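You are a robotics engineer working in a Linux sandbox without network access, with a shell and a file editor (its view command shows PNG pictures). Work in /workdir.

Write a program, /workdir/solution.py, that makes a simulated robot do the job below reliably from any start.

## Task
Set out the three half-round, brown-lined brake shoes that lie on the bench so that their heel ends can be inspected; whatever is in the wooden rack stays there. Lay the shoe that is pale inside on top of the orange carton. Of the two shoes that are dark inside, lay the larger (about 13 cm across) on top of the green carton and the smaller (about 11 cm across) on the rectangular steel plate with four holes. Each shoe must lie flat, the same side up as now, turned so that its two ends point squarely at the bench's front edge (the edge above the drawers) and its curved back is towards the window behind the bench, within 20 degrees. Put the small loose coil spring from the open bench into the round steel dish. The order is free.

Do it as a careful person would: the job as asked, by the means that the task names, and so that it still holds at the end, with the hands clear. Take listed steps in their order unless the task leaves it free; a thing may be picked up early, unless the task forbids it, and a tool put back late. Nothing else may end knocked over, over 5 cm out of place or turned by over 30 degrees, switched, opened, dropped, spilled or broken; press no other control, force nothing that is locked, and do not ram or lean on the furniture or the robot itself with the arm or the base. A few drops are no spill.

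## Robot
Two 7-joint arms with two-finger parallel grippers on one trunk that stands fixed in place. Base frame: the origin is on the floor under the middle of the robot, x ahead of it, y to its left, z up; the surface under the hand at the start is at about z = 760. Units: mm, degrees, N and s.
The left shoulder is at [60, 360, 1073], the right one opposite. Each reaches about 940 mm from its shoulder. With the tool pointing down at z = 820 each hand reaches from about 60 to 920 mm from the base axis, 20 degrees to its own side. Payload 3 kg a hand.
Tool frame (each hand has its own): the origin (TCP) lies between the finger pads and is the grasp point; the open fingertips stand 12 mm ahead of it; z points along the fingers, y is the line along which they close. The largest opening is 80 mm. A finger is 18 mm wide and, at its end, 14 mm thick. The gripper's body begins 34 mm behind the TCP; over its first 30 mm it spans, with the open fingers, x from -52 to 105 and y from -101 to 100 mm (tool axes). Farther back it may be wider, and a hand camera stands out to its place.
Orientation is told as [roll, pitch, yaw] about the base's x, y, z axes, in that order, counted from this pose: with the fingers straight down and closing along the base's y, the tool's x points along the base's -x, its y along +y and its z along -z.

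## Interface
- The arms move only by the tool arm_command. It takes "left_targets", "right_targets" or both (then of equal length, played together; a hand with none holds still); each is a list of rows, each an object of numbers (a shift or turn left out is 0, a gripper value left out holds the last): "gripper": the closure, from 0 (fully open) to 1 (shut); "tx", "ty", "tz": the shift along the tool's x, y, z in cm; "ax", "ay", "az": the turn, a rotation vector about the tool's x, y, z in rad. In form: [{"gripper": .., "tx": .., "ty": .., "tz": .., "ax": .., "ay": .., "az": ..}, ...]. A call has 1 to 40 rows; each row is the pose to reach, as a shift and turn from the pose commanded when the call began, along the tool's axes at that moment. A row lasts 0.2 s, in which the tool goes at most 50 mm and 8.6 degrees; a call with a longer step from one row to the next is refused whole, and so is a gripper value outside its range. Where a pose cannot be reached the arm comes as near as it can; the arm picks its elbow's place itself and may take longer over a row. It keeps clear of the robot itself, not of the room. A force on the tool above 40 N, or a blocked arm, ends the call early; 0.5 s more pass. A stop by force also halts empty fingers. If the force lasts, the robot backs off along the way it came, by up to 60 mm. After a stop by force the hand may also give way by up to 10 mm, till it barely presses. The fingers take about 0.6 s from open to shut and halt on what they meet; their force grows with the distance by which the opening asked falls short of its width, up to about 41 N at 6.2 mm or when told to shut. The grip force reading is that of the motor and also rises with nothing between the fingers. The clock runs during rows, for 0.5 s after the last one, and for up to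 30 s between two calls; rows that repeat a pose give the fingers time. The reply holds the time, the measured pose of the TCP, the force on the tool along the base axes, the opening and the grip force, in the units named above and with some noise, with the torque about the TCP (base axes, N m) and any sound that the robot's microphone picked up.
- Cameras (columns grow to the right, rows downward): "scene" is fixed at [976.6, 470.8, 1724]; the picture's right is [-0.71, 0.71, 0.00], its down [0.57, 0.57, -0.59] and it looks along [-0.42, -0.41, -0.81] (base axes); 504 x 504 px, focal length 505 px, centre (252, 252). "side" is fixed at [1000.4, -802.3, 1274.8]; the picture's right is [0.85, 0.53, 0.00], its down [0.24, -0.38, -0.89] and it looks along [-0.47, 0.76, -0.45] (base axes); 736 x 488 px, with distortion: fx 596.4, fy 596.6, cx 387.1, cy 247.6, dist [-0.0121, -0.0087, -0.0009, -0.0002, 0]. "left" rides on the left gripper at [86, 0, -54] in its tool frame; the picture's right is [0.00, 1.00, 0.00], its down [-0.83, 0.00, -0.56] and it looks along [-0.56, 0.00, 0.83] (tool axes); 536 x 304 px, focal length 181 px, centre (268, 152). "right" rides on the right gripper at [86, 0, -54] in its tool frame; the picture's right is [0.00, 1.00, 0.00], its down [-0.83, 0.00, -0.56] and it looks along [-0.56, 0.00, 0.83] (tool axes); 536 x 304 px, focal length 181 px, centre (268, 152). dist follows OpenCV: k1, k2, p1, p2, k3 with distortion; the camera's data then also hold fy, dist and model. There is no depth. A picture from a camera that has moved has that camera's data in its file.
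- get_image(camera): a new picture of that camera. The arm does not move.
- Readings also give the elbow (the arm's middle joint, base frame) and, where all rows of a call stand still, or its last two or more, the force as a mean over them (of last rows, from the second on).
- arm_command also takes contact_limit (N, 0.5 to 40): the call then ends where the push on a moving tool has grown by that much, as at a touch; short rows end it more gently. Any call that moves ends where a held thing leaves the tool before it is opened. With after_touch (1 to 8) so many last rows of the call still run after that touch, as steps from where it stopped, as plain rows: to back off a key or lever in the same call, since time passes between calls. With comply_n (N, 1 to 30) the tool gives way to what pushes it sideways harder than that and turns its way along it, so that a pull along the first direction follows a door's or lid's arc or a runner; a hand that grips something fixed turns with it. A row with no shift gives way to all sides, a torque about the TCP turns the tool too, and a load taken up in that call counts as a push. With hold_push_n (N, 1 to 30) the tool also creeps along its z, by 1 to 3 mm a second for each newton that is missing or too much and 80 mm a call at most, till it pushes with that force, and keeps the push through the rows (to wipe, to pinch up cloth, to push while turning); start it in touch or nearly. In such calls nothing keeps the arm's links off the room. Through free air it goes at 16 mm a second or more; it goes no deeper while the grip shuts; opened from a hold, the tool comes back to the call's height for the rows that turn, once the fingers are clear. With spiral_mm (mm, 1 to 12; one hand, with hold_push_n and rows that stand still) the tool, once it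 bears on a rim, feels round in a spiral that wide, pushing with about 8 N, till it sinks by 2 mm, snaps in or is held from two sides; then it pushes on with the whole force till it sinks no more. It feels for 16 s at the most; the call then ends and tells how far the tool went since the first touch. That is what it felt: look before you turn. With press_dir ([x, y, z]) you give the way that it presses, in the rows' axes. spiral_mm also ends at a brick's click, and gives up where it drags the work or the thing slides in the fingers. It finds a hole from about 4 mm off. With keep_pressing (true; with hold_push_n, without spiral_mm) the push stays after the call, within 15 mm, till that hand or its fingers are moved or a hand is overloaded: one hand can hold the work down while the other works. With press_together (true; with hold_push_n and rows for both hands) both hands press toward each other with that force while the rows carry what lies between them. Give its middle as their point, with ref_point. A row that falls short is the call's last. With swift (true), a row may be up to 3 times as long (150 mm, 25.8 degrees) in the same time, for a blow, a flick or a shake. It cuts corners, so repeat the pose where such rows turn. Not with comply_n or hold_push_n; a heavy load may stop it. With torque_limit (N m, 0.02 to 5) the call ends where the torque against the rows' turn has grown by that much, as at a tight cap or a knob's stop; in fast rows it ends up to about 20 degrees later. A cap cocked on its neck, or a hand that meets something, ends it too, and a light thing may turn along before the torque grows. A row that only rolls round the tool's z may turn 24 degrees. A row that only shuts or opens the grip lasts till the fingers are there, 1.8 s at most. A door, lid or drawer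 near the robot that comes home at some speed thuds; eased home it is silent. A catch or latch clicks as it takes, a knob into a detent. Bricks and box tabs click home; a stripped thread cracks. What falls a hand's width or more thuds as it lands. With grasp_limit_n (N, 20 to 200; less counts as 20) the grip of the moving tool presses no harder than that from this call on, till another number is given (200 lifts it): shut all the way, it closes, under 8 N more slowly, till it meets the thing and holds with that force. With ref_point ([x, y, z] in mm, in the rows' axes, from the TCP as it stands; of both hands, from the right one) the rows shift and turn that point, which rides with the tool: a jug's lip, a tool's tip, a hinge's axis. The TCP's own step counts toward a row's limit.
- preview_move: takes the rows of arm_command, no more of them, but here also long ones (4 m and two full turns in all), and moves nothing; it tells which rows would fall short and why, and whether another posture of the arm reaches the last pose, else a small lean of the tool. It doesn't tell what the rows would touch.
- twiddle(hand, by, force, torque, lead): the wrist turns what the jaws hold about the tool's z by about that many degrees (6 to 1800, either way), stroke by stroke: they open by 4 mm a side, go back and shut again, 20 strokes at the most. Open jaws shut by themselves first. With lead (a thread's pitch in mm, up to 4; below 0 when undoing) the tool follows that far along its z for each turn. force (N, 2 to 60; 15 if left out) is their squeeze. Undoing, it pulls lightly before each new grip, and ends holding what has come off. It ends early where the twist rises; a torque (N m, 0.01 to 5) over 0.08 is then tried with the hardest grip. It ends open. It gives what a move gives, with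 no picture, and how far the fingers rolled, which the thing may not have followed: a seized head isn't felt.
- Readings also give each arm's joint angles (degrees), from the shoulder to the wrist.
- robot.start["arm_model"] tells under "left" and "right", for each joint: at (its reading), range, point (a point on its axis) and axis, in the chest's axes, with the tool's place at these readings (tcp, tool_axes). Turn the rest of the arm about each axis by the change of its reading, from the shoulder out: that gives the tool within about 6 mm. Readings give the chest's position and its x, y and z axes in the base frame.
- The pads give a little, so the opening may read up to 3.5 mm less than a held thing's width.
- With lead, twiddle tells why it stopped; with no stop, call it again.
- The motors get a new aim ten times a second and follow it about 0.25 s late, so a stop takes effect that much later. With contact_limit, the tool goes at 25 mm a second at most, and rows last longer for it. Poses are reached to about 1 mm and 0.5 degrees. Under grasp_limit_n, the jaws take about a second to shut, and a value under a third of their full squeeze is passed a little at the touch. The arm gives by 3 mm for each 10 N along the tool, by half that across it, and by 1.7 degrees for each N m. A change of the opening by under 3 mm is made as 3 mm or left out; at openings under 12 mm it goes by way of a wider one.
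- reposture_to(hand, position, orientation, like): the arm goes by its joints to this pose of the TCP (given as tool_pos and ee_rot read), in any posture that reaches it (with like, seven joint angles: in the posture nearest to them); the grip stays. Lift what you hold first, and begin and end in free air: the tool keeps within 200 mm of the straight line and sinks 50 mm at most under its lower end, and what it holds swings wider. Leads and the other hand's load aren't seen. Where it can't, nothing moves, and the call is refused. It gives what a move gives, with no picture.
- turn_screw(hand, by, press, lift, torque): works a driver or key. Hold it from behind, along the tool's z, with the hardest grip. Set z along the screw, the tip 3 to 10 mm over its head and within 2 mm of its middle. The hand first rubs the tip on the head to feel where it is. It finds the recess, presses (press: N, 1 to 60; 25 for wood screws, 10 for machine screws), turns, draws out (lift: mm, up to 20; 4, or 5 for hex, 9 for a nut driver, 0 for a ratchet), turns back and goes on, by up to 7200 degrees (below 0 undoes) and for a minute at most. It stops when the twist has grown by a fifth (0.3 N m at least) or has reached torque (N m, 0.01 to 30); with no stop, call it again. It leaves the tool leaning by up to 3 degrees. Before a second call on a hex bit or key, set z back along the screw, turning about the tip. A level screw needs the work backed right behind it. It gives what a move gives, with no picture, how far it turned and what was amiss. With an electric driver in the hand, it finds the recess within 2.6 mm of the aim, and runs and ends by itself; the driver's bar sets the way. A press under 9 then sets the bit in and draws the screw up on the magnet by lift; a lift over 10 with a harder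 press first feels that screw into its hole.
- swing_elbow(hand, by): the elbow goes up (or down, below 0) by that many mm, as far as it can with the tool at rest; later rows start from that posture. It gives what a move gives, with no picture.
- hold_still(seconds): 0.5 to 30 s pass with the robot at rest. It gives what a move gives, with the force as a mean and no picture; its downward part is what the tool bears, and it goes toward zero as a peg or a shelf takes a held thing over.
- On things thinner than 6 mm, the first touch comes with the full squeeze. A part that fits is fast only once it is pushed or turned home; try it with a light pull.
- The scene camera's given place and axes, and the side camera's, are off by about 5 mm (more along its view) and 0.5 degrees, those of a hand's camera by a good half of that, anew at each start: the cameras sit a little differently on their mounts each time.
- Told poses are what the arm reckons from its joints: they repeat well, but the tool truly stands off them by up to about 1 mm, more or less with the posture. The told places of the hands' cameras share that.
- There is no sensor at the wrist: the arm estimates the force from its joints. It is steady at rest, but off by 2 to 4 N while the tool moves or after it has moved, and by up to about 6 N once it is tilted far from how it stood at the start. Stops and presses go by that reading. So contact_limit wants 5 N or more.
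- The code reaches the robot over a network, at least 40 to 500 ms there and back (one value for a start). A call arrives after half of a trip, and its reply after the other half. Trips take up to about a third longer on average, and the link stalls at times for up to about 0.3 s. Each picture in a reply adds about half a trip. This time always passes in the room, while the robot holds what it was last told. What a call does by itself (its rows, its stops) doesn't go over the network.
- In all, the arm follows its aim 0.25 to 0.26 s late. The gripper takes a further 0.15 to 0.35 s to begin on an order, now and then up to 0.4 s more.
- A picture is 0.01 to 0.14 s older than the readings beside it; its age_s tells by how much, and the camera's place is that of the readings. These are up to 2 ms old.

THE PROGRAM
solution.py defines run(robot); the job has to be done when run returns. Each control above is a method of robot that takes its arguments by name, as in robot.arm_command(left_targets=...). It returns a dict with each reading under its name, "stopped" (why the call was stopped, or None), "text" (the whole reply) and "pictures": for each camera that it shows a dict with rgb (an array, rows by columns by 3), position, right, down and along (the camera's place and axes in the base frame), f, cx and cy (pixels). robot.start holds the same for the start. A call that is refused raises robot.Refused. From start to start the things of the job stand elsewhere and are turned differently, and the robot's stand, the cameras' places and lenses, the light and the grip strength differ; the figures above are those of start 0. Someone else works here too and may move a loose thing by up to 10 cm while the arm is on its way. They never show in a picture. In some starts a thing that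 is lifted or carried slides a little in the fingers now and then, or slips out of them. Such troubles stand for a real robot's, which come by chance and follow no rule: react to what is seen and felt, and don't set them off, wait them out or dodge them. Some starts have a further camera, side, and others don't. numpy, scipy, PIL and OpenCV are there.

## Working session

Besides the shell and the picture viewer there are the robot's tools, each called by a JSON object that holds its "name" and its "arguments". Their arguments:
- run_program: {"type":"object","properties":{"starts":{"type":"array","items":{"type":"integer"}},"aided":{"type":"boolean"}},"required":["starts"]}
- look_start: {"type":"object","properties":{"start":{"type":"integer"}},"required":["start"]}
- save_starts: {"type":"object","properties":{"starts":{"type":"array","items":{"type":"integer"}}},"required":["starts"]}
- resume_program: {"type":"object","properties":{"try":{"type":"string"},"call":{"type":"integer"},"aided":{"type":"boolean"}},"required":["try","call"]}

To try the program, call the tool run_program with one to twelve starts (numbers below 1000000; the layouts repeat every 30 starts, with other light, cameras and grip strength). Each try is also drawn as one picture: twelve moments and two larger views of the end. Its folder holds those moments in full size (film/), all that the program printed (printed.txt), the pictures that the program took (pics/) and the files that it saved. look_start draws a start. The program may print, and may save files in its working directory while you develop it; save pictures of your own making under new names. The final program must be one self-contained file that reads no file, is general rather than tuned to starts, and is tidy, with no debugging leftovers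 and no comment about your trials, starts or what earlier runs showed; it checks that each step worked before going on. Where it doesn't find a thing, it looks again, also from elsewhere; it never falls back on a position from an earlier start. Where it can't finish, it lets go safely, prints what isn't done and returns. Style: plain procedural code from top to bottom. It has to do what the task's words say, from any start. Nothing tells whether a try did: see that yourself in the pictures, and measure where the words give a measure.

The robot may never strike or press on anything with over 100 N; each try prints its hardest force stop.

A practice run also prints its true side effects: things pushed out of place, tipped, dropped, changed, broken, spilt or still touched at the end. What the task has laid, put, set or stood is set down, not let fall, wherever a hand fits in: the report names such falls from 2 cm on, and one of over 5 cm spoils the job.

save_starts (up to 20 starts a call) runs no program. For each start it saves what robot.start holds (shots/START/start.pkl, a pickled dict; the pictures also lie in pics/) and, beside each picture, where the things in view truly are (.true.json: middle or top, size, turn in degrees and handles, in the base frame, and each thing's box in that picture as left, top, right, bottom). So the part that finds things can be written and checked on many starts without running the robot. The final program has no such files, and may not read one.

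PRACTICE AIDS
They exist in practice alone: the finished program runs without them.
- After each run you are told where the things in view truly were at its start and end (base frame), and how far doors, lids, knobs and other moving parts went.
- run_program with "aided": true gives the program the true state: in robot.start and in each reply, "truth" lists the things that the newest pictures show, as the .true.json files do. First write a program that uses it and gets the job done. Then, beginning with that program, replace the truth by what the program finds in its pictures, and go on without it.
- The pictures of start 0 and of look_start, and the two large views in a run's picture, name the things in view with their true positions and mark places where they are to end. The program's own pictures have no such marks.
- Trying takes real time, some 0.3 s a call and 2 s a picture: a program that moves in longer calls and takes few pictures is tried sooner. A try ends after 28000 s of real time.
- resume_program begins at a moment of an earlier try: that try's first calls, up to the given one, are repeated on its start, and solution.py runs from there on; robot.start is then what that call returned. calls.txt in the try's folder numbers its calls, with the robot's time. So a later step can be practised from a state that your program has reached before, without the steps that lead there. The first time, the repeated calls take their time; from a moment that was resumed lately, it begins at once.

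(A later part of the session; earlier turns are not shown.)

View /tmp/a.png

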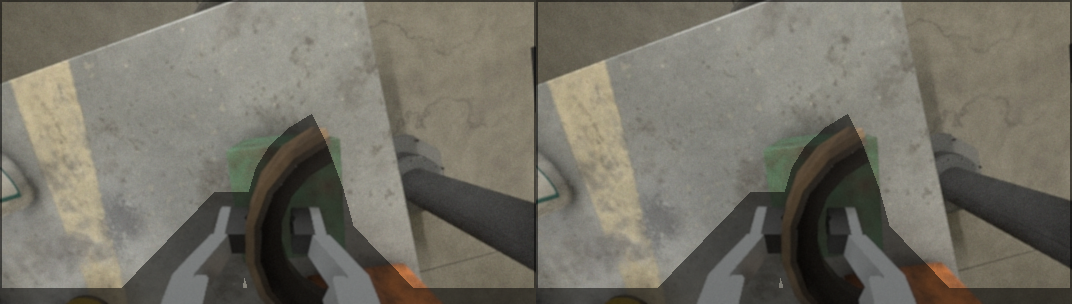

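```bash
cd /workdir && wc -l dev/motion.py dev/vision.py dev/main.py && cat build.sh && cat dev/motion.py
```

```text
  390 dev/motion.py
  277 dev/vision.py
  332 dev/main.py
  999 total
cd /workdir; cat dev/motion.py dev/vision.py dev/main.py > final.py; if [ "$1" = final ]; then cp final.py solution.py; else cat final.py dev/wrap.py > solution.py; fi; python3 -c "import ast;ast.parse(open('solution.py').read())"; wc -l solution.py
import itertools
from types import SimpleNamespace

import cv2
import numpy as np
from scipy import ndimage
from scipy.optimize import least_squares
from scipy.spatial.transform import Rotation

BENCH = 760.0
SIDE = {"left": 1, "right": -1}
MAP_ORIGIN, MAP_SIZE, MAP_STEP = np.array([220.0, -720.0]), (410, 700), 2.0
WORK_AREA = np.array([[280.0, -690.0], [1000.0, 600.0]])
CAMERA_AT = np.array([86.0, 0, -54])
CAMERA_AXES = np.array([[0, 1, 0], [-0.829, 0, -0.559], [-0.559, 0, 0.829]]).T
TOUCHING = 30.0

THINGS = ("spring", "large dark shoe", "pale shoe", "small dark shoe")
SUPPORTS = ("dish", "green carton", "orange carton", "plate")
TARGET = dict(zip(THINGS, SUPPORTS), **{"fallen spring": "dish"})
RADIUS = {"pale shoe": 59.0, "large dark shoe": 59.0, "small dark shoe": 48.5, "spring": 10.5, "dish": 62.0}
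SIDES = {"orange carton": (140.0, 120.0), "green carton": (100.0, 90.0), "plate": (100.0, 80.0), "fallen spring": (34.0, 21.0)}
HEIGHT = {"pale shoe": 25.0, "large dark shoe": 25.0, "small dark shoe": 25.0, "spring": 34.0, "fallen spring": 21.0,
          "orange carton": 70.0, "green carton": 90.0, "plate": 8.0, "dish": 26.0}
SHOE_ARC, SHOE_WALL, SPRING_PITCH, DISH_FLOOR = 85.0, 21.0, 5.3, 4.0
LEAST_SCORE = {"shoe": 0.38, "spring": 0.21, "carton": 0.34, "plate": 0.36, "dish": 0.29}


def wrap(angle, middle=0.0):
    return (angle - middle + 180.0) % 360.0 - 180.0 + middle


def turn(xy, angle):
    c, s = np.cos(np.radians(angle)), np.sin(np.radians(angle))
    return np.stack([c * xy[..., 0] - s * xy[..., 1], s * xy[..., 0] + c * xy[..., 1]], -1)


def polar(radius, angle):
    return np.stack([radius * np.cos(np.radians(angle)), radius * np.sin(np.radians(angle))], -1)


def lattice(*ranges):
    return np.array(list(itertools.product(*ranges)), float)


def tool_axes(poses):
    poses = np.asarray(poses, float)
    angles = np.stack([0 * poses[..., 3], poses[..., 4], poses[..., 3]], -1)
    return Rotation.from_euler("xyz", angles, degrees=True).as_matrix() * [-1, 1, -1]


def to_base(poses, place):
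    """Tool poses given in the frame of a thing at place (x, y, z, yaw), in the base frame."""
    out = np.array(poses, float)
    out[..., :2] = turn(out[..., :2], place[3]) + place[:2]
    out[..., 2:4] += place[2:4]
    return out


def to_thing(pose, place):
    out = np.array(pose, float)
    out[:2] = turn(out[:2] - place[:2], -place[3])
    out[2:4] -= place[2:4]
    return out


def shoulder(job, hand):
    return job.model[hand]["point"][1] + job.chest


def unwind(job, hand, poses):
    """The same poses, with the yaw counted the way that the wrist can turn there."""
    poses = np.array(poses, float)
    away = poses[..., :2] - shoulder(job, hand)[:2]
    poses[..., 3] = wrap(poses[..., 3], np.degrees(np.arctan2(away[..., 1], away[..., 0])) - 45 * SIDE[hand])
    return poses


def joints(job, hand, poses):
    """Joint angles for each pose with the elbow up, and how far they miss it."""
    arm = job.model[hand]
    away = poses[:, :2] - shoulder(job, hand)[:2]
    bearing = np.degrees(np.arctan2(away[:, 1], away[:, 0]))
    q = np.tile([0.0, 30, 0, 105, 0, 50, 0], (len(poses), 1))
    q[:, 0], q[:, 6] = -SIDE[hand] * bearing, SIDE[hand] * (poses[:, 3] - bearing)
    wanted, free = tool_axes(poses), [0, 1, 3, 4, 5, 6]
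    for _ in range(25):
        frame, shift, lines = Rotation.identity(len(poses)), np.zeros((len(poses), 3)), []
        for j in range(7):
            axis, point = frame.apply(arm["axis"][j]), frame.apply(arm["point"][j]) + shift
            step = Rotation.from_rotvec(axis * np.radians(q[:, j:j + 1] - arm["at"][j]))
            frame, shift = step * frame, step.apply(shift - point) + point
            lines.append((axis, point))
        tcp = frame.apply(arm["tcp"]) + shift
        twist = Rotation.from_matrix(wanted @ arm["tool_axes"]) * frame.inv()
        error = np.hstack([poses[:, :3] - job.chest - tcp, 200 * twist.as_rotvec()])
        J = np.stack([np.hstack([np.cross(lines[j][0], tcp - lines[j][1]), 200 * lines[j][0]]) for j in free], 2)
        change = np.linalg.solve(J.mT @ J + 200 * np.eye(6), J.mT @ error[..., None])[..., 0]
        q[:, free] += np.clip(np.degrees(change), -20, 20)
    return q, np.linalg.norm(error, axis=1)


def strain(job, hand, poses):
    """How awkward each pose is for the arm: 0 is easy, inf is out of reach."""
    q, miss = joints(job, hand, poses)
    low, high = job.model[hand]["range"].T
    slack = np.minimum(q - low, high - q).min(1)
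    cost = (np.clip(25 - slack, 0, None) / 10 + np.clip(62 - q[:, 3], 0, None) / 8
            + np.clip(15 - q[:, 5], 0, None) / 8 + np.clip(abs(q[:, 4]) - 45, 0, None) / 15)
    unfit = (miss > 3) | (slack < 5) | (q[:, 3] < 42) | (SIDE[hand] * poses[:, 1] < -270)
    return np.where(unfit, np.inf, cost)


def hand_points(opening):
    """Points under the fingers, the room between them, the gripper's body and its camera, in the tool frame."""
    parts = [lattice((-9, 0, 9), side * (opening / 2 + np.array([0, 0.5, 1]) * thick), (z,))
             for side in (1, -1) for z, thick in ((12, 14), (-4, 17), (-20, 24))]
    parts.append(lattice((-9, 9), opening * np.array([-0.25, 0, 0.25]), (12,)))
    parts.append(lattice((-33, -11, 11, 33), np.linspace(-102, 102, 11), (-34,)))
    parts.append(lattice((-52, 60, 82, 105), (-24, 0, 24), (-34,)))
    parts.append(lattice((-45, 0, 45), (-45, 0, 45), (-90,)))
    return np.vstack(parts)


def footprint(kind):
    """The outline of a thing, in its own frame."""
    if kind in SIDES:
        return np.array([[1, 1], [-1, 1], [-1, -1], [1, -1]]) * SIDES[kind] / 2
    if "shoe" in kind:
        angles = np.linspace(-SHOE_ARC, SHOE_ARC, 13)
        return np.vstack([polar(RADIUS[kind], angles), polar(RADIUS[kind] - SHOE_WALL, angles[::-1])])
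    return polar(RADIUS[kind], np.arange(0, 360, 15))


def middle(kind, place):
    """The middle of a thing's outline. A shoe's place is the centre of its arc, its yaw points at its back."""
    return place[:2] + polar(0.54 * RADIUS[kind] if "shoe" in kind else 0, place[3])


def seat(job, support):
    """The height at which things lie on a support."""
    return job.places[support][2] + (DISH_FLOOR if support == "dish" else HEIGHT[support])


def inset(job, support, point):
    """How far a point lies inside the outline of a support."""
    offset = turn(point - job.places[support][:2], -job.places[support][3])
    return RADIUS[support] - np.hypot(*offset) if support == "dish" else (np.array(SIDES[support]) / 2 - abs(offset)).min()


def stamp(kind, place, margin=0.0, scale=1.0):
    corners = (turn(footprint(kind) * scale, place[3]) + place[:2] - MAP_ORIGIN) / MAP_STEP
    mask = cv2.fillPoly(np.zeros(MAP_SIZE[::-1], np.uint8), [np.round(corners * 16).astype(np.int32)], 1, shift=4)
    return grow(mask, margin) > 0


def grow(heights, margin):
    width = 2 * int(round(margin / MAP_STEP)) + 1
    return cv2.dilate(heights, cv2.getStructuringElement(cv2.MORPH_ELLIPSE, (width, width)))


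def relief(job, without=None):
    """Heights over the bench: the measured clutter and the things of the job where they are now."""
    heights = job.clutter.copy()
    for kind, place in job.places.items():
        if kind != without:
            mask = stamp(kind, place)
            if kind == "dish":
                mask &= ~stamp(kind, place, scale=0.8)
            heights[mask] = np.maximum(heights[mask], place[2] + HEIGHT[kind] - BENCH)
    return heights


def carried(poses, points):
    """Where points in the tool frame are at each pose."""
    return poses[:, None, :3] + points @ tool_axes(poses).mT


def lookup(chart, points):
    cell = np.clip(np.round((points[..., :2] - MAP_ORIGIN) / MAP_STEP), 0, np.array(MAP_SIZE) - 1).astype(int)
    return chart[cell[..., 1], cell[..., 0]]


def intrusion(heights, points):
    return BENCH + lookup(heights, points) - points[..., 2]


def crowding(heights, poses, opening):
    """How near the hand comes to anything at each pose: 0 is well clear, from TOUCHING on it may touch."""
    shut = hand_points(0)
    world = carried(poses, shut + np.reshape(opening, (-1, 1, 1)) * (hand_points(1) - shut))
    above = np.clip(-shut[:, 2], 0, 30) / 30
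    cost = np.zeros(len(poses))
    for margin, weight in ((1, 2 * TOUCHING), (6, 3.0), (12, 1.0), (22, 0.3)):
        depth = intrusion(grow(heights, margin), world) + above * margin * 0.7
        cost += weight * np.clip(depth.max(1) / 4, 0, 1) * (1 + np.clip(depth, 0, 10).sum(1) / 100)
    return cost


def grasps(kind):
    """Tool poses that hold the thing, in its own frame, and how little each is liked."""
    leans = (0, -8, 10, 18, 25, 32, 40)
    if "shoe" in kind:
        along, flip, lean = lattice((-62, -53, -36, -18, 0, 18, 36, 53, 62), (-90, 90), leans).T
        point, yaw, gap, dislike = polar(RADIUS[kind] - SHOE_WALL / 2, along), along + flip, 2.5, (along / 36) ** 2
    else:
        choices = (range(0, 360, 20), (4, 11), (0,)) if kind == "spring" else (range(0, 360, 90), (2.5,), (0, -5, 5))
        yaw, gap, aside, lean = lattice(*choices, leans).T
        point, dislike = polar(aside, yaw), gap / 20 + abs(aside) / 5
    height = gap + 12 * np.cos(np.radians(lean)) + 9 * np.sin(np.radians(abs(lean)))
    return np.column_stack([point, height, yaw, lean]), dislike + abs(lean) / 15


def grip_width(kind, holds):
    """The opening that the fingers show when nothing but the thing is between them."""
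    by_its_ends = (kind == "fallen spring") & (abs(np.sin(np.radians(holds[..., 3]))) > 0.7)
    return np.where(by_its_ends, HEIGHT["spring"] - 1.5, SHOE_WALL if "shoe" in kind else 2 * RADIUS["spring"] - 1.5)


def opening_for(kind, holds):
    return grip_width(kind, holds) + 23


def load_points(kind, hold):
    """Points on the underside of a thing that is held at hold, in the tool frame."""
    outline = footprint(kind)
    return (np.column_stack([outline, np.zeros(len(outline))]) - hold[:3]) @ tool_axes(hold)


def goals(job, kind):
    """Places on its target where the thing may be laid, and how little each is liked."""
    centre, foot = job.places[TARGET[kind]][:2], seat(job, TARGET[kind])
    if "spring" in kind:
        return [(np.array([*(centre - [back, 0]), foot, yaw]), back / 12) for back in (0, 15) for yaw in range(0, 360, 20)]
    return [(np.array([*(centre - polar(0.56 * RADIUS[kind] + back, yaw)), foot, yaw]), ((yaw - job.heading) / 5) ** 2 + (back / 6) ** 2)
            for back in (0, 7, 13) for yaw in job.heading + np.array([0, -5, 5, -10, 10])]


def pose_costs(job, hand, heights, poses, opening):
    poses = unwind(job, hand, poses)
    return strain(job, hand, poses) + crowding(heights, poses, opening)


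def best_move(job, kind, start, ends):
    """The cheapest way to take the thing from start to one of the ends: cost, hand, hold, end."""
    holds, dislike = grasps(kind)
    heights, opening = relief(job, without=kind), opening_for(kind, holds)
    best = (np.inf, None, None, None)
    for hand in SIDE:
        picks = to_base(holds, start)
        first = dislike + pose_costs(job, hand, heights, picks, opening)
        for pose in job.failed[hand]:
            first += 3 * ((np.linalg.norm(picks[:, :3] - pose[:3], axis=1) < 15) & (abs(wrap(picks[:, 3] - pose[3])) < 25))
        usable = np.flatnonzero(np.isfinite(first))
        if len(usable):
            puts = np.vstack([to_base(holds[usable], end) for end, _ in ends])
            second = pose_costs(job, hand, heights, puts, np.tile(opening[usable], len(ends)))
            total = second.reshape(len(ends), -1) + first[usable] + np.array([[extra] for _, extra in ends])
            e, g = np.unravel_index(total.argmin(), total.shape)
            if total[e, g] < best[0]:
                best = (total[e, g], hand, holds[usable[g]], ends[e][0])
    return best


def free_spots(job, kind, near, yaw):
    """A few places on the bare bench, near a point, where the thing can be set down for the time being."""
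    room = ndimage.distance_transform_edt((relief(job, without=kind) == 0) & job.bare) * MAP_STEP
    x, y = np.meshgrid(*[MAP_ORIGIN[k] + MAP_STEP * np.arange(MAP_SIZE[k]) for k in (0, 1)])
    merit = np.minimum(room, 95) - 0.08 * np.hypot(x - near[0], y - near[1])
    merit[room < (RADIUS[kind] + 6 if "shoe" in kind else 40)] = -np.inf
    spots = []
    while len(spots) < 3 and np.isfinite(merit.max()):
        at = np.unravel_index(merit.argmax(), merit.shape)
        spots.append(np.array([*([x[at], y[at]] - 0.75 * middle(kind, np.array([0, 0, 0, yaw]))), BENCH, yaw]))
        merit[np.hypot(x - x[at], y - y[at]) < 90] = -np.inf
    return spots


def plan(job, kind):
    """The next move of a thing, to its target or to a spot on the way: cost, hand, hold, end, whether it is the last."""
    start, ends = job.places[kind], goals(job, kind)
    best = (*best_move(job, kind, start, ends), True)
    if best[0] > 4:
        for spot in free_spots(job, kind, (570, np.clip(ends[0][0][1], -40, 250)), job.heading):
            first = best_move(job, kind, start, [(spot + [0, 0, 0, skew], abs(skew) / 60) for skew in (0, -45, 45)])
            cost = first[0] + 3 + (best_move(job, kind, first[3], ends)[0] if first[0] < best[0] else 0)
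            if cost < best[0]:
                best = (cost, *first[1:], False)
    return best


def tool_pose(job, hand):
    angles = job.reply[hand + "_ee_rot"]
    return np.array(job.reply[hand + "_tool_pos"]), Rotation.from_euler("xyz", angles, degrees=True).as_matrix() * [-1, 1, -1]


def pose_now(job, hand):
    position, axes = tool_pose(job, hand)
    yaw = np.degrees(np.arctan2(-axes[0, 1], axes[1, 1]))
    return np.array([*position, wrap(yaw, job.yaw[hand]), np.degrees(np.arctan2(axes[2, 0], -axes[2, 2]))])


def gap(job, hand):
    return job.reply[hand + "_finger_gap"]


def raised(pose, by):
    return pose + [0, 0, by, 0, 0]


def send(job, hand, way, opening=None, **limits):
    """Plays the poses as rows. Tells whether the tool got to the last one."""
    for first in range(0, len(way), 40):
        part = np.array(way[first:first + 40], float)
        position, axes = tool_pose(job, hand)
        steps = np.hstack([(part[:, :3] - position) @ axes / 10, Rotation.from_matrix(axes.T @ tool_axes(part)).as_rotvec()])
        rows = [dict(zip(("tx", "ty", "tz", "ax", "ay", "az"), map(float, step))) for step in steps]
        if opening is not None:
            rows = [dict(row, gripper=1 - opening / 80) for row in rows]
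        job.reply = job.robot.arm_command(**{hand + "_targets": rows}, **limits)
        position, axes = tool_pose(job, hand)
        miss = np.linalg.norm(part[:, :3] - position, axis=1) + 100 * np.linalg.norm(tool_axes(part) - axes, axis=(1, 2))
        job.yaw[hand] = part[miss.argmin(), 3]
        if job.reply["stopped"] or miss[-1] > 10:
            return False
    return True


def line(start, end, step):
    count = max(1, np.ceil(np.linalg.norm((end - start)[:3]) / step), np.ceil(np.hypot(*(end - start)[3:]) / min(7, step / 4)))
    return list(np.linspace(start, end, int(count) + 1)[1:])


def glide(job, hand, goal, step, opening=None, **limits):
    """Goes straight to a pose, by so many mm a row."""
    start = pose_now(job, hand)
    return send(job, hand, line(start, np.r_[goal[:3], wrap(goal[3], start[3]), goal[4]], step), opening, **limits)


def clearance(kind):
    """How high the hand, or what it holds, passes over the bench."""
    return 14 if kind is None else 28 if "shoe" in kind else 10


def route(job, hand, start, goal):
    """Poses from start to goal that keep low over the relief, bend round what stands in the way and stay within reach."""
    kind, hold = job.held.get(hand, (None, None))
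    load = load_points(kind, hold) if kind else np.zeros((0, 3))
    points = np.vstack([load, hand_points(gap(job, hand) if kind else 80)])
    heights = relief(job, without=kind)
    hazard = grow(np.uint8((heights > 0) | ~job.bare), 10)
    if kind:
        heights[heights > 0] += 4 + 0.5 * abs(hold[1]) if "shoe" in kind else 10
    wide = grow(heights, 16)
    narrow = np.maximum(np.minimum(wide, 115), grow(heights, 5))
    part = np.linspace(0, 1, len(line(start, goal, 10)) + 1)[:, None]
    away = np.array([start[:2], goal[:2]]) - shoulder(job, hand)[:2]
    outward = np.diff(np.hypot(*away.T))[0]
    direct = start + part * (goal - start)
    direct[:, 3:] = start[3:] + part ** (0.6 if outward > 150 else 1.6 if outward < -150 else 1) * (goal - start)[3:]
    if kind:
        direct[:, 2] = BENCH + hold[2]
    aside, inward = np.r_[turn((goal - start)[:2], 90), 0, 0, 0], np.r_[-away.mean(0), 0, 0, 0]
    options = []
    for bow, swerve, tuck in lattice((0, -0.08, 0.08, -0.18, 0.18, -0.3, 0.3), (0, -0.08, 0.08), (0, 0.08, 0.2)):
        path = direct + (aside * bow + inward * tuck) * np.sin(np.pi * part) + aside * swerve * np.sin(2 * np.pi * part)
        world = carried(path, points)
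        cost = np.clip(intrusion(wide, world).max(1), 0, None).mean() / 40 + abs(bow) + abs(swerve) + 4 * tuck
        options.append((cost + (2 * lookup(hazard, world[:, :len(load)]).mean() if kind else 0), path))
    fewest = np.inf
    for _, option in sorted(options, key=lambda option: option[0]):
        awkward = (strain(job, hand, option[2:-2:2]) > 5).sum() if fewest else 0
        if awkward < fewest:
            fewest, path = awkward, option
    floor = path[:, 2] + np.clip(intrusion(narrow, carried(path, points)).max(1) + clearance(kind), 0, None)
    run = np.r_[0, np.cumsum(np.linalg.norm(np.diff(path[:, [0, 1, 3]], axis=0) * [1, 1, 2], axis=1))]
    path[:, 2] = (floor - 0.9 * np.clip(abs(run[:, None] - run) - 20, 0, None)).max(1)
    return path


def travel(job, hand, goal, opening=None):
    """Goes to a pose by a safe route. Tells whether the tool got there."""
    start, goal = pose_now(job, hand), unwind(job, hand, goal)
    path, step = route(job, hand, start, goal), 30 if hand in job.held else 42
    pace = np.maximum(np.linalg.norm(np.diff(path[:, :3], axis=0), axis=1) / step, np.hypot(*np.diff(path[:, 3:], axis=0).T) / 7)
    clock = np.r_[0, np.cumsum(pace + 1e-6)]
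    ticks = np.linspace(0, clock[-1], int(np.ceil(clock[-1])) + 1)[1:]
    across = list(np.column_stack([np.interp(ticks, clock, column) for column in path.T]))
    up, down = [line(a, b, step) if abs(a[2] - b[2]) > 1 else [] for a, b in ((start, path[0]), (path[-1], goal))]
    return send(job, hand, up + across + down, opening)
```

```bash
cd /workdir && cat dev/vision.py
```

```text
def blur(image, sigma):
    return cv2.GaussianBlur(image, (0, 0), sigma)


def mounted(told, mount):
    """A camera's place and axes, given how far it sits off its nominal mount (mm and degrees)."""
    at, axes = told
    return at + axes @ mount[:3], axes @ Rotation.from_rotvec(np.radians(mount[3:])).as_matrix()


def make_view(hand, picture, opening, load=None):
    """A hand camera's picture as logarithms, with a mask of what the fingers and their load leave clear."""
    lens = np.array([[picture["f"], 0, picture["cx"] - 0.5], [0, picture["f"], picture["cy"] - 0.5], [0, 0, 1]])
    told = (np.array(picture["position"], float), np.column_stack([picture["right"], picture["down"], picture["along"]]))
    clear = np.zeros(picture["rgb"].shape[:2], np.uint8)
    clear[2:-16, 2:-2] = 1
    solids = [np.vstack([lattice((-13, 13), side * (opening / 2 + np.array([-4, 17])), (15,)),
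                         lattice((-16, 16), side * (opening / 2 + np.array([2, 36])), (-30,))]) for side in (1, -1) if opening is not None]
    if load is not None:
        solids.append(np.vstack([load * 1.05 + [0, 0, 4], load * 1.05 - [0, 0, 27]]))
    for solid in solids:
        rays = (solid - CAMERA_AT) @ CAMERA_AXES @ lens.T
        cv2.fillConvexPoly(clear, cv2.convexHull(np.int32(rays[:, :2] / rays[:, 2:])), 0)
    return SimpleNamespace(hand=hand, lens=lens, told=told, at=told[0], axes=told[1], clear=clear, cast=0,
                           log=np.log(picture["rgb"].astype(np.float32) + 12))


def rectify(view, image, origin, size, step, z, yaw=0.0, mode=cv2.INTER_LINEAR):
    """The picture as it falls on a patch of the level plane at height z."""
    plane = np.column_stack([[*polar(step, yaw), 0], [*polar(step, yaw + 90), 0], np.array([*origin, z]) - view.at])
    return cv2.warpPerspective(image, view.lens @ view.axes.T @ plane, size, flags=mode | cv2.WARP_INVERSE_MAP)


def covered(view, origin, size, step, z, slope, yaw=0.0):
    """Where the view shows that patch, no more obliquely than slope, and the squared distance to there."""
    x, y = [np.float32(start + step * np.arange(count)) for start, count in zip(turn(origin - view.at[:2], -yaw), size)]
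    aside, above = x ** 2 + y[:, None] ** 2, np.float32(view.at[2] - z)
    clear = rectify(view, view.clear, origin, size, step, z, yaw, cv2.INTER_NEAREST) > 0
    return clear & (aside < (slope * above) ** 2) & (above > 0), aside + above ** 2


def slope_of(image, step):
    """The gradient per mm, as complex numbers."""
    soft = blur(image, 0.8 / step ** 0.5)
    return (cv2.Sobel(soft, -1, 1, 0) + 1j * cv2.Sobel(soft, -1, 0, 1)) / (8 * step)


def feature(name, log, step):
    """A map of one feature of a rectified picture. Slopes keep their direction as a phase, edges twice that."""
    around = np.ones((2 * int(3.3 / step) + 1,) * 2, np.uint8)
    redness = log[..., 0] - log[..., 1]
    if name == "shade":
        return log.mean(2)
    if name in ("orange", "green"):
        tint = (redness / 0.2 - 0.6) * (log[..., 1] - log[..., 2] > 0.3 * redness) if name == "orange" else -redness / 0.1 - 0.3
        return cv2.morphologyEx(np.clip(tint, 0, 1), cv2.MORPH_CLOSE, around, iterations=6) - 0.6
    if name == "edge":
        square = slope_of(log, step) ** 2
        strength = abs(square).mean(2)
        return square.mean(2) / (np.sqrt(cv2.dilate(strength, around) * strength) + 0.015 ** 2)
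    if name == "red slope":
        slope, faint = slope_of(np.maximum(np.exp(log[..., 0]) - np.exp(log[..., 1]), 0), step), 0.012
    else:
        slope, faint = slope_of(log[..., 0], step), 0.04
    return slope / np.hypot(cv2.dilate(abs(slope), around), faint)


def fuse(views, name, origin, size, step, z):
    """The mean of a feature over the views on a level patch, nearer views counting more."""
    total, weights = np.zeros(size[::-1], np.complex64), np.zeros(size[::-1], np.float32)
    for view in views:
        shown, distance = covered(view, origin, size, step, z, 4.0 if len(views) == 1 else 1.6)
        if shown.any():
            weight = shown * (4e4 / distance) ** 2
            weights += weight
            if name != "hidden":
                total += weight * feature(name, rectify(view, view.log, origin, size, step, z), step)
    return np.complex64(weights == 0) if name == "hidden" else total / (weights + 1e-9)


def arc(radius, first=0, last=360, centre=0):
    """Points along an arc and their outward normals, as complex numbers."""
    count = int(np.radians(last - first) * radius) + 1
    normals = np.exp(1j * np.radians(first + (np.arange(count) + 0.5) * (last - first) / count))
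    return np.array([centre + radius * normals, normals])


def box(length, width, corner):
    """Points along the sides of a rectangle, short of its corners, and their outward normals."""
    sides = []
    for normal, (depth, span) in zip((1, 1j, -1, -1j), [(length, width), (width, length)] * 2):
        along = np.arange(corner - span / 2, span / 2 - corner + 0.1)
        sides.append([normal * (depth / 2 + 1j * along), normal + 0 * along])
    return np.hstack(sides)


def template(kind):
    """What a thing looks like from above: feature, height over its foot, points with normals, weight."""
    top = HEIGHT[kind]
    if "shoe" in kind:
        outer, inner = RADIUS[kind] - 0.4, RADIUS[kind] - 4.8
        beyond = np.hstack([arc(inner, SHOE_ARC + 2, SHOE_ARC + 20), arc(inner, -SHOE_ARC - 20, -SHOE_ARC - 2)])
        return [("red slope", top, arc(inner, -SHOE_ARC, SHOE_ARC), 0.7), ("red slope", top, beyond, -0.1),
                ("edge", top, arc(outer, -SHOE_ARC, SHOE_ARC), 0.3), ("hidden", top, arc(inner, -SHOE_ARC, SHOE_ARC), 0.25)]
    if kind == "spring":
        return [("slope", top, arc(7.2), 0.35), ("slope", top, arc(10.8), -0.35), ("edge", top, arc(7.2), 0.15), ("edge", top, arc(10.8), 0.15)]
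    if kind == "fallen spring":
        points = lattice(np.arange(-24, 24.1, 0.5), range(-15, 16)) @ [1, 1j]
        body, ridge = (abs(points.real) < 17) & (abs(points.imag) < 9), (abs(points.real) < 16.5) & (abs(points.imag) < 4)
        along, coils = np.array([points, 1 + 0 * points]), np.array([points, np.sin(2 * np.pi * points.real / SPRING_PITCH)])
        return [("slope", 18, coils[:, ridge], 1.2), ("edge", 18, along[:, body], 0.18), ("edge", 18, along[:, ~body], -0.18)]
    if kind == "dish":
        return [("edge", top, arc(RADIUS[kind]), 0.7), ("edge", DISH_FLOOR, arc(46), 0.3), ("hidden", top, arc(RADIUS[kind]), 0.2)]
    length, width = SIDES[kind]
    if kind == "plate":
        holes = np.hstack([arc(3, centre=x + 1j * y) for x, y in lattice((-40, 40), (-30, 30))])
        return [("edge", top, box(length, width, 10), 0.6), ("slope", top, holes, 0.4), ("hidden", top, box(length, width, 10), 0.25)]
    face = np.hstack([box(length - inset, width - inset, 0) for inset in (8, 24, 40)])
    return [("edge", top, box(length, width, 0), 1.0), (kind.split()[0], top, face, 0.4), ("hidden", top, box(length, width, 0), 0.2)]


def match(views, kind, foot, low, high, step, yaws):
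    """Scores for a thing standing at height foot anywhere between two corners: the best, and its yaw, for each cell."""
    parts = template(kind)
    half = int(max(abs(points).max() for _, _, (points, _), _ in parts) / step) + 2
    origin, size = np.array(low) - half * step, tuple(int(n) + 1 + 2 * half for n in np.subtract(high, low) / step)
    maps = {(name, height): fuse(views, name, origin, size, step, foot + height) for name, height in {part[:2] for part in parts}}
    best, best_yaw = np.full(size[::-1], -1.0), np.zeros(size[::-1])
    for yaw in yaws:
        spin = np.exp(1j * np.radians(yaw))
        kernels = {key: np.zeros((2 * half + 1,) * 2, np.complex64) for key in maps}
        for name, height, (points, normals), weight in parts:
            at, order = np.round(points * spin / step), 2 if name == "edge" else 1 if "slope" in name else 0
            np.add.at(kernels[name, height], (half + at.imag.astype(int), half + at.real.astype(int)), weight / len(at) * (normals * spin) ** order)
        score = sum(cv2.filter2D(part(maps[key]), -1, part(kernels[key])) for key in maps for part in (np.real, np.imag))
        best_yaw[score > best] = yaw
        best = np.maximum(best, score)
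    return best[half:-half, half:-half], best_yaw[half:-half, half:-half]


def all_yaws(kind):
    return np.arange(0, 360, 8) if "shoe" in kind else np.arange(0, 180, 5) if kind in SIDES else [0]


def refine(views, kind, place, reach=4.0, swing=8.0):
    """The best fit near a place: score and place."""
    yaws = place[3] + (np.arange(-swing, swing + 1, 1.5) if len(all_yaws(kind)) > 1 else np.zeros(1))
    score, yaw = match(views, kind, place[2], place[:2] - reach, place[:2] + reach, 0.8, yaws)
    row, column = np.unravel_index(score.argmax(), score.shape)
    return score[row, column], np.array([*(place[:2] - reach + 0.8 * np.array([column, row])), place[2], wrap(yaw[row, column])])


def candidates(views, kind, foot, low, high, count):
    """The best few fits between two corners, best first: score and place."""
    step = 1.0 if "spring" in kind else 1.6
    score, yaw = match(views, kind, foot, low, high, step, all_yaws(kind))
    found = []
    for _ in range(count):
        row, column = np.unravel_index(score.argmax(), score.shape)
        found.append(refine(views, kind, np.array([*(low + step * np.array([column, row])), foot, yaw[row, column]])))
        cv2.circle(score, (column, row), int(16 / step), -1, -1)
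    return sorted(found, key=lambda fit: -fit[0])


def paleness(views, kind, place):
    """How bright the inside of a shoe is against its lining, as a logarithm."""
    shades = []
    for inset, height in ((2.5, HEIGHT[kind]), (6.5, HEIGHT[kind]), (14, 14)):
        shade = fuse(views, "shade", place[:2] - 64, (129, 129), 1.0, place[2] + height).real
        at = np.round(polar(RADIUS[kind] - inset, place[3] + np.arange(-70, 71, 2)) + 64).astype(int)
        shades.append(np.median(shade[at[:, 1], at[:, 0]]))
    return np.mean(shades[1:]) - shades[0]


def bench_matches(views):
    """Pairs of rays from two views that meet the same speck of the bench."""
    size, step = MAP_SIZE, MAP_STEP
    grain, shown, pairs = [], [], []
    for view in views:
        shade = rectify(view, view.log.mean(2), MAP_ORIGIN, size, step, BENCH)
        fine = blur(shade, 0.8) - blur(shade, 4)
        grain.append(fine / np.sqrt(blur(fine * fine, 6) + 1e-5))
        shown.append(cv2.erode(np.uint8(covered(view, MAP_ORIGIN, size, step, BENCH, 1.1)[0]), np.ones((31, 31))) > 0)
    for i, j in itertools.combinations(range(len(views)), 2):
        spots = []
        for r, c in np.argwhere((shown[i] & shown[j])[20:-20:20, 20:-20:20]) * 20 + 20:
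            fit = cv2.matchTemplate(grain[j][r - 18:r + 19, c - 18:c + 19], grain[i][r - 12:r + 13, c - 12:c + 13], cv2.TM_CCOEFF_NORMED)
            y, x = np.unravel_index(fit.argmax(), fit.shape)
            if fit[y, x] > 0.6 and 0 < y < 12 and 0 < x < 12:
                dx, dy = [(after - before) / (4 * peak - 2 * after - 2 * before + 1e-6) for before, peak, after in (fit[y, x - 1:x + 2], fit[y - 1:y + 2, x])]
                spots.append([(c, r, 0), (c + x - 6 + dx, r + y - 6 + dy, 0)])
        if len(spots) > 2:
            points = np.array(spots) * step + [*MAP_ORIGIN, BENCH]
            pairs.append([(views[k], (points[:, n] - views[k].at) @ views[k].axes) for n, k in enumerate((i, j))])
    return pairs


def calibrate(job, views):
    """Finds each hand camera's mounting error and colour cast from its views of the bench."""
    pairs = bench_matches(views)

    def hit(view, rays, mounts):
        at, axes = mounted(view.told, mounts[:6] if view.hand == "left" else mounts[6:])
        rays = rays @ axes.T
        return at[:2] + rays[:, :2] * (BENCH - at[2]) / rays[:, 2:]

    def misfit(mounts):
        return np.concatenate([(hit(*a, mounts) - hit(*b, mounts)).ravel() for a, b in pairs] + [mounts / np.repeat([3, 0.3, 3, 0.3], 3)])

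    mounts = np.zeros(12)
    for scale in (3, 1):
        mounts = least_squares(misfit, mounts, loss="cauchy", f_scale=scale).x
    job.mount = {"left": mounts[:6], "right": mounts[6:]}
    patch = (np.array([480.0, -350.0]), (80, 180), 4.0, BENCH)
    for hand in SIDE:
        colours = [rectify(view, view.log + view.cast, *patch)[covered(view, *patch, 1.3)[0]] for view in views if view.hand == hand]
        job.cast[hand] = np.median(np.vstack(colours), 0)


def correct(job, view):
    """Applies what is known of the camera's mount and colour cast to a view."""
    view.at, view.axes = mounted(view.told, job.mount[view.hand])
    view.log, view.cast = view.log + view.cast - job.cast[view.hand], job.cast[view.hand]
    return view


def stereo_points(first, second):
    """Points of the scene from two views side by side."""
    base = (second.at - first.at)[:2]
    length, yaw, above = np.hypot(*base), np.degrees(np.arctan2(base[1], base[0])), first.at[2] - BENCH
    step = above / 190
    patch = (first.at[:2] - turn(np.array([360.0, 270]) * step, yaw), (660, 540), step, BENCH)
    greys = [np.uint8(np.clip(128 + 110 * rectify(view, view.log.mean(2), *patch, yaw), 0, 255)) for view in (first, second)]
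    shown = [cv2.erode(np.uint8(covered(view, *patch, 1.35, yaw)[0]), np.ones((7, 7))) > 0 for view in (first, second)]
    matcher = cv2.StereoSGBM_create(minDisparity=-24, numDisparities=96, blockSize=5, P1=200, P2=1200, disp12MaxDiff=1,
                                    uniquenessRatio=15, speckleWindowSize=80, speckleRange=1, mode=cv2.STEREO_SGBM_MODE_HH)
    shift = matcher.compute(*greys) / 16
    rows, columns = np.nonzero(shown[0] & (shift > -length / step + 1) & (shift >= -24))
    shift = shift[rows, columns]
    both = shown[1][rows, np.clip(np.round(columns - shift).astype(int), 0, patch[1][0] - 1)]
    on_bench = np.column_stack([patch[0] + turn(np.column_stack([columns, rows]) * step, yaw), np.full(len(rows), BENCH)])
    return (first.at + (on_bench - first.at) * (length / (length + shift * step))[:, None])[both]


def height_map(pairs):
    """Heights over the bench from stereo pairs; -1000 where nothing was seen."""
    maps = np.full((len(pairs), *MAP_SIZE[::-1]), -1000, np.float32)
    for heights, pair in zip(maps, pairs):
        points = stereo_points(*pair) - [*MAP_ORIGIN, BENCH]
        level = abs(points[:, 2]) < 10
        if level.sum() > 2000:
            terms = np.column_stack([points[:, :2] / 100, np.ones(len(points))])
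            points[:, 2] -= terms @ least_squares(lambda tilt: terms[level][::40] @ tilt - points[level, 2][::40], np.zeros(3), loss="cauchy").x
        cell = np.round(points[:, :2] / MAP_STEP).astype(int)
        inside = ((cell >= 0) & (cell < MAP_SIZE)).all(1)
        np.maximum.at(heights, (cell[inside, 1], cell[inside, 0]), points[inside, 2])
        heights[:] = cv2.morphologyEx(heights, cv2.MORPH_CLOSE, np.ones((3, 3)))
    maps.sort(0)
    middle = np.take_along_axis(maps, -1 - (maps > -1000).sum(0, keepdims=True) // 2, 0)[0]
    return cv2.medianBlur(np.where(maps[-2] > 22, maps[-2], middle), 5)


def chart(job, heights):
    """Keeps what stands on the bench apart from the things of the job, where the bench is bare, and how it is turned."""
    top = cv2.morphologyEx(np.uint8(heights > -10), cv2.MORPH_OPEN, np.ones((9, 9))) > 0
    job.clutter = np.where(heights > 4.5, heights, 0)
    uneven = cv2.morphologyEx(np.uint8(heights > 2.2), cv2.MORPH_OPEN, np.ones((11, 11))) > 0
    for kind, place in job.places.items():
        job.clutter[stamp(kind, place, 4) | (stamp(kind, place, 18) & (heights < place[2] - BENCH + HEIGHT[kind] + 8))] = 0
        uneven[stamp(kind, place, 26)] = False
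    job.bare = top & ~uneven
    rows = np.flatnonzero(top.any(1))
    front = top[rows].argmax(1)
    slant, _ = least_squares(lambda line: line[0] * (rows - rows.mean()) + line[1] - front, [0, np.median(front)], loss="cauchy").x
    job.heading = -np.degrees(np.arctan(slant))
```

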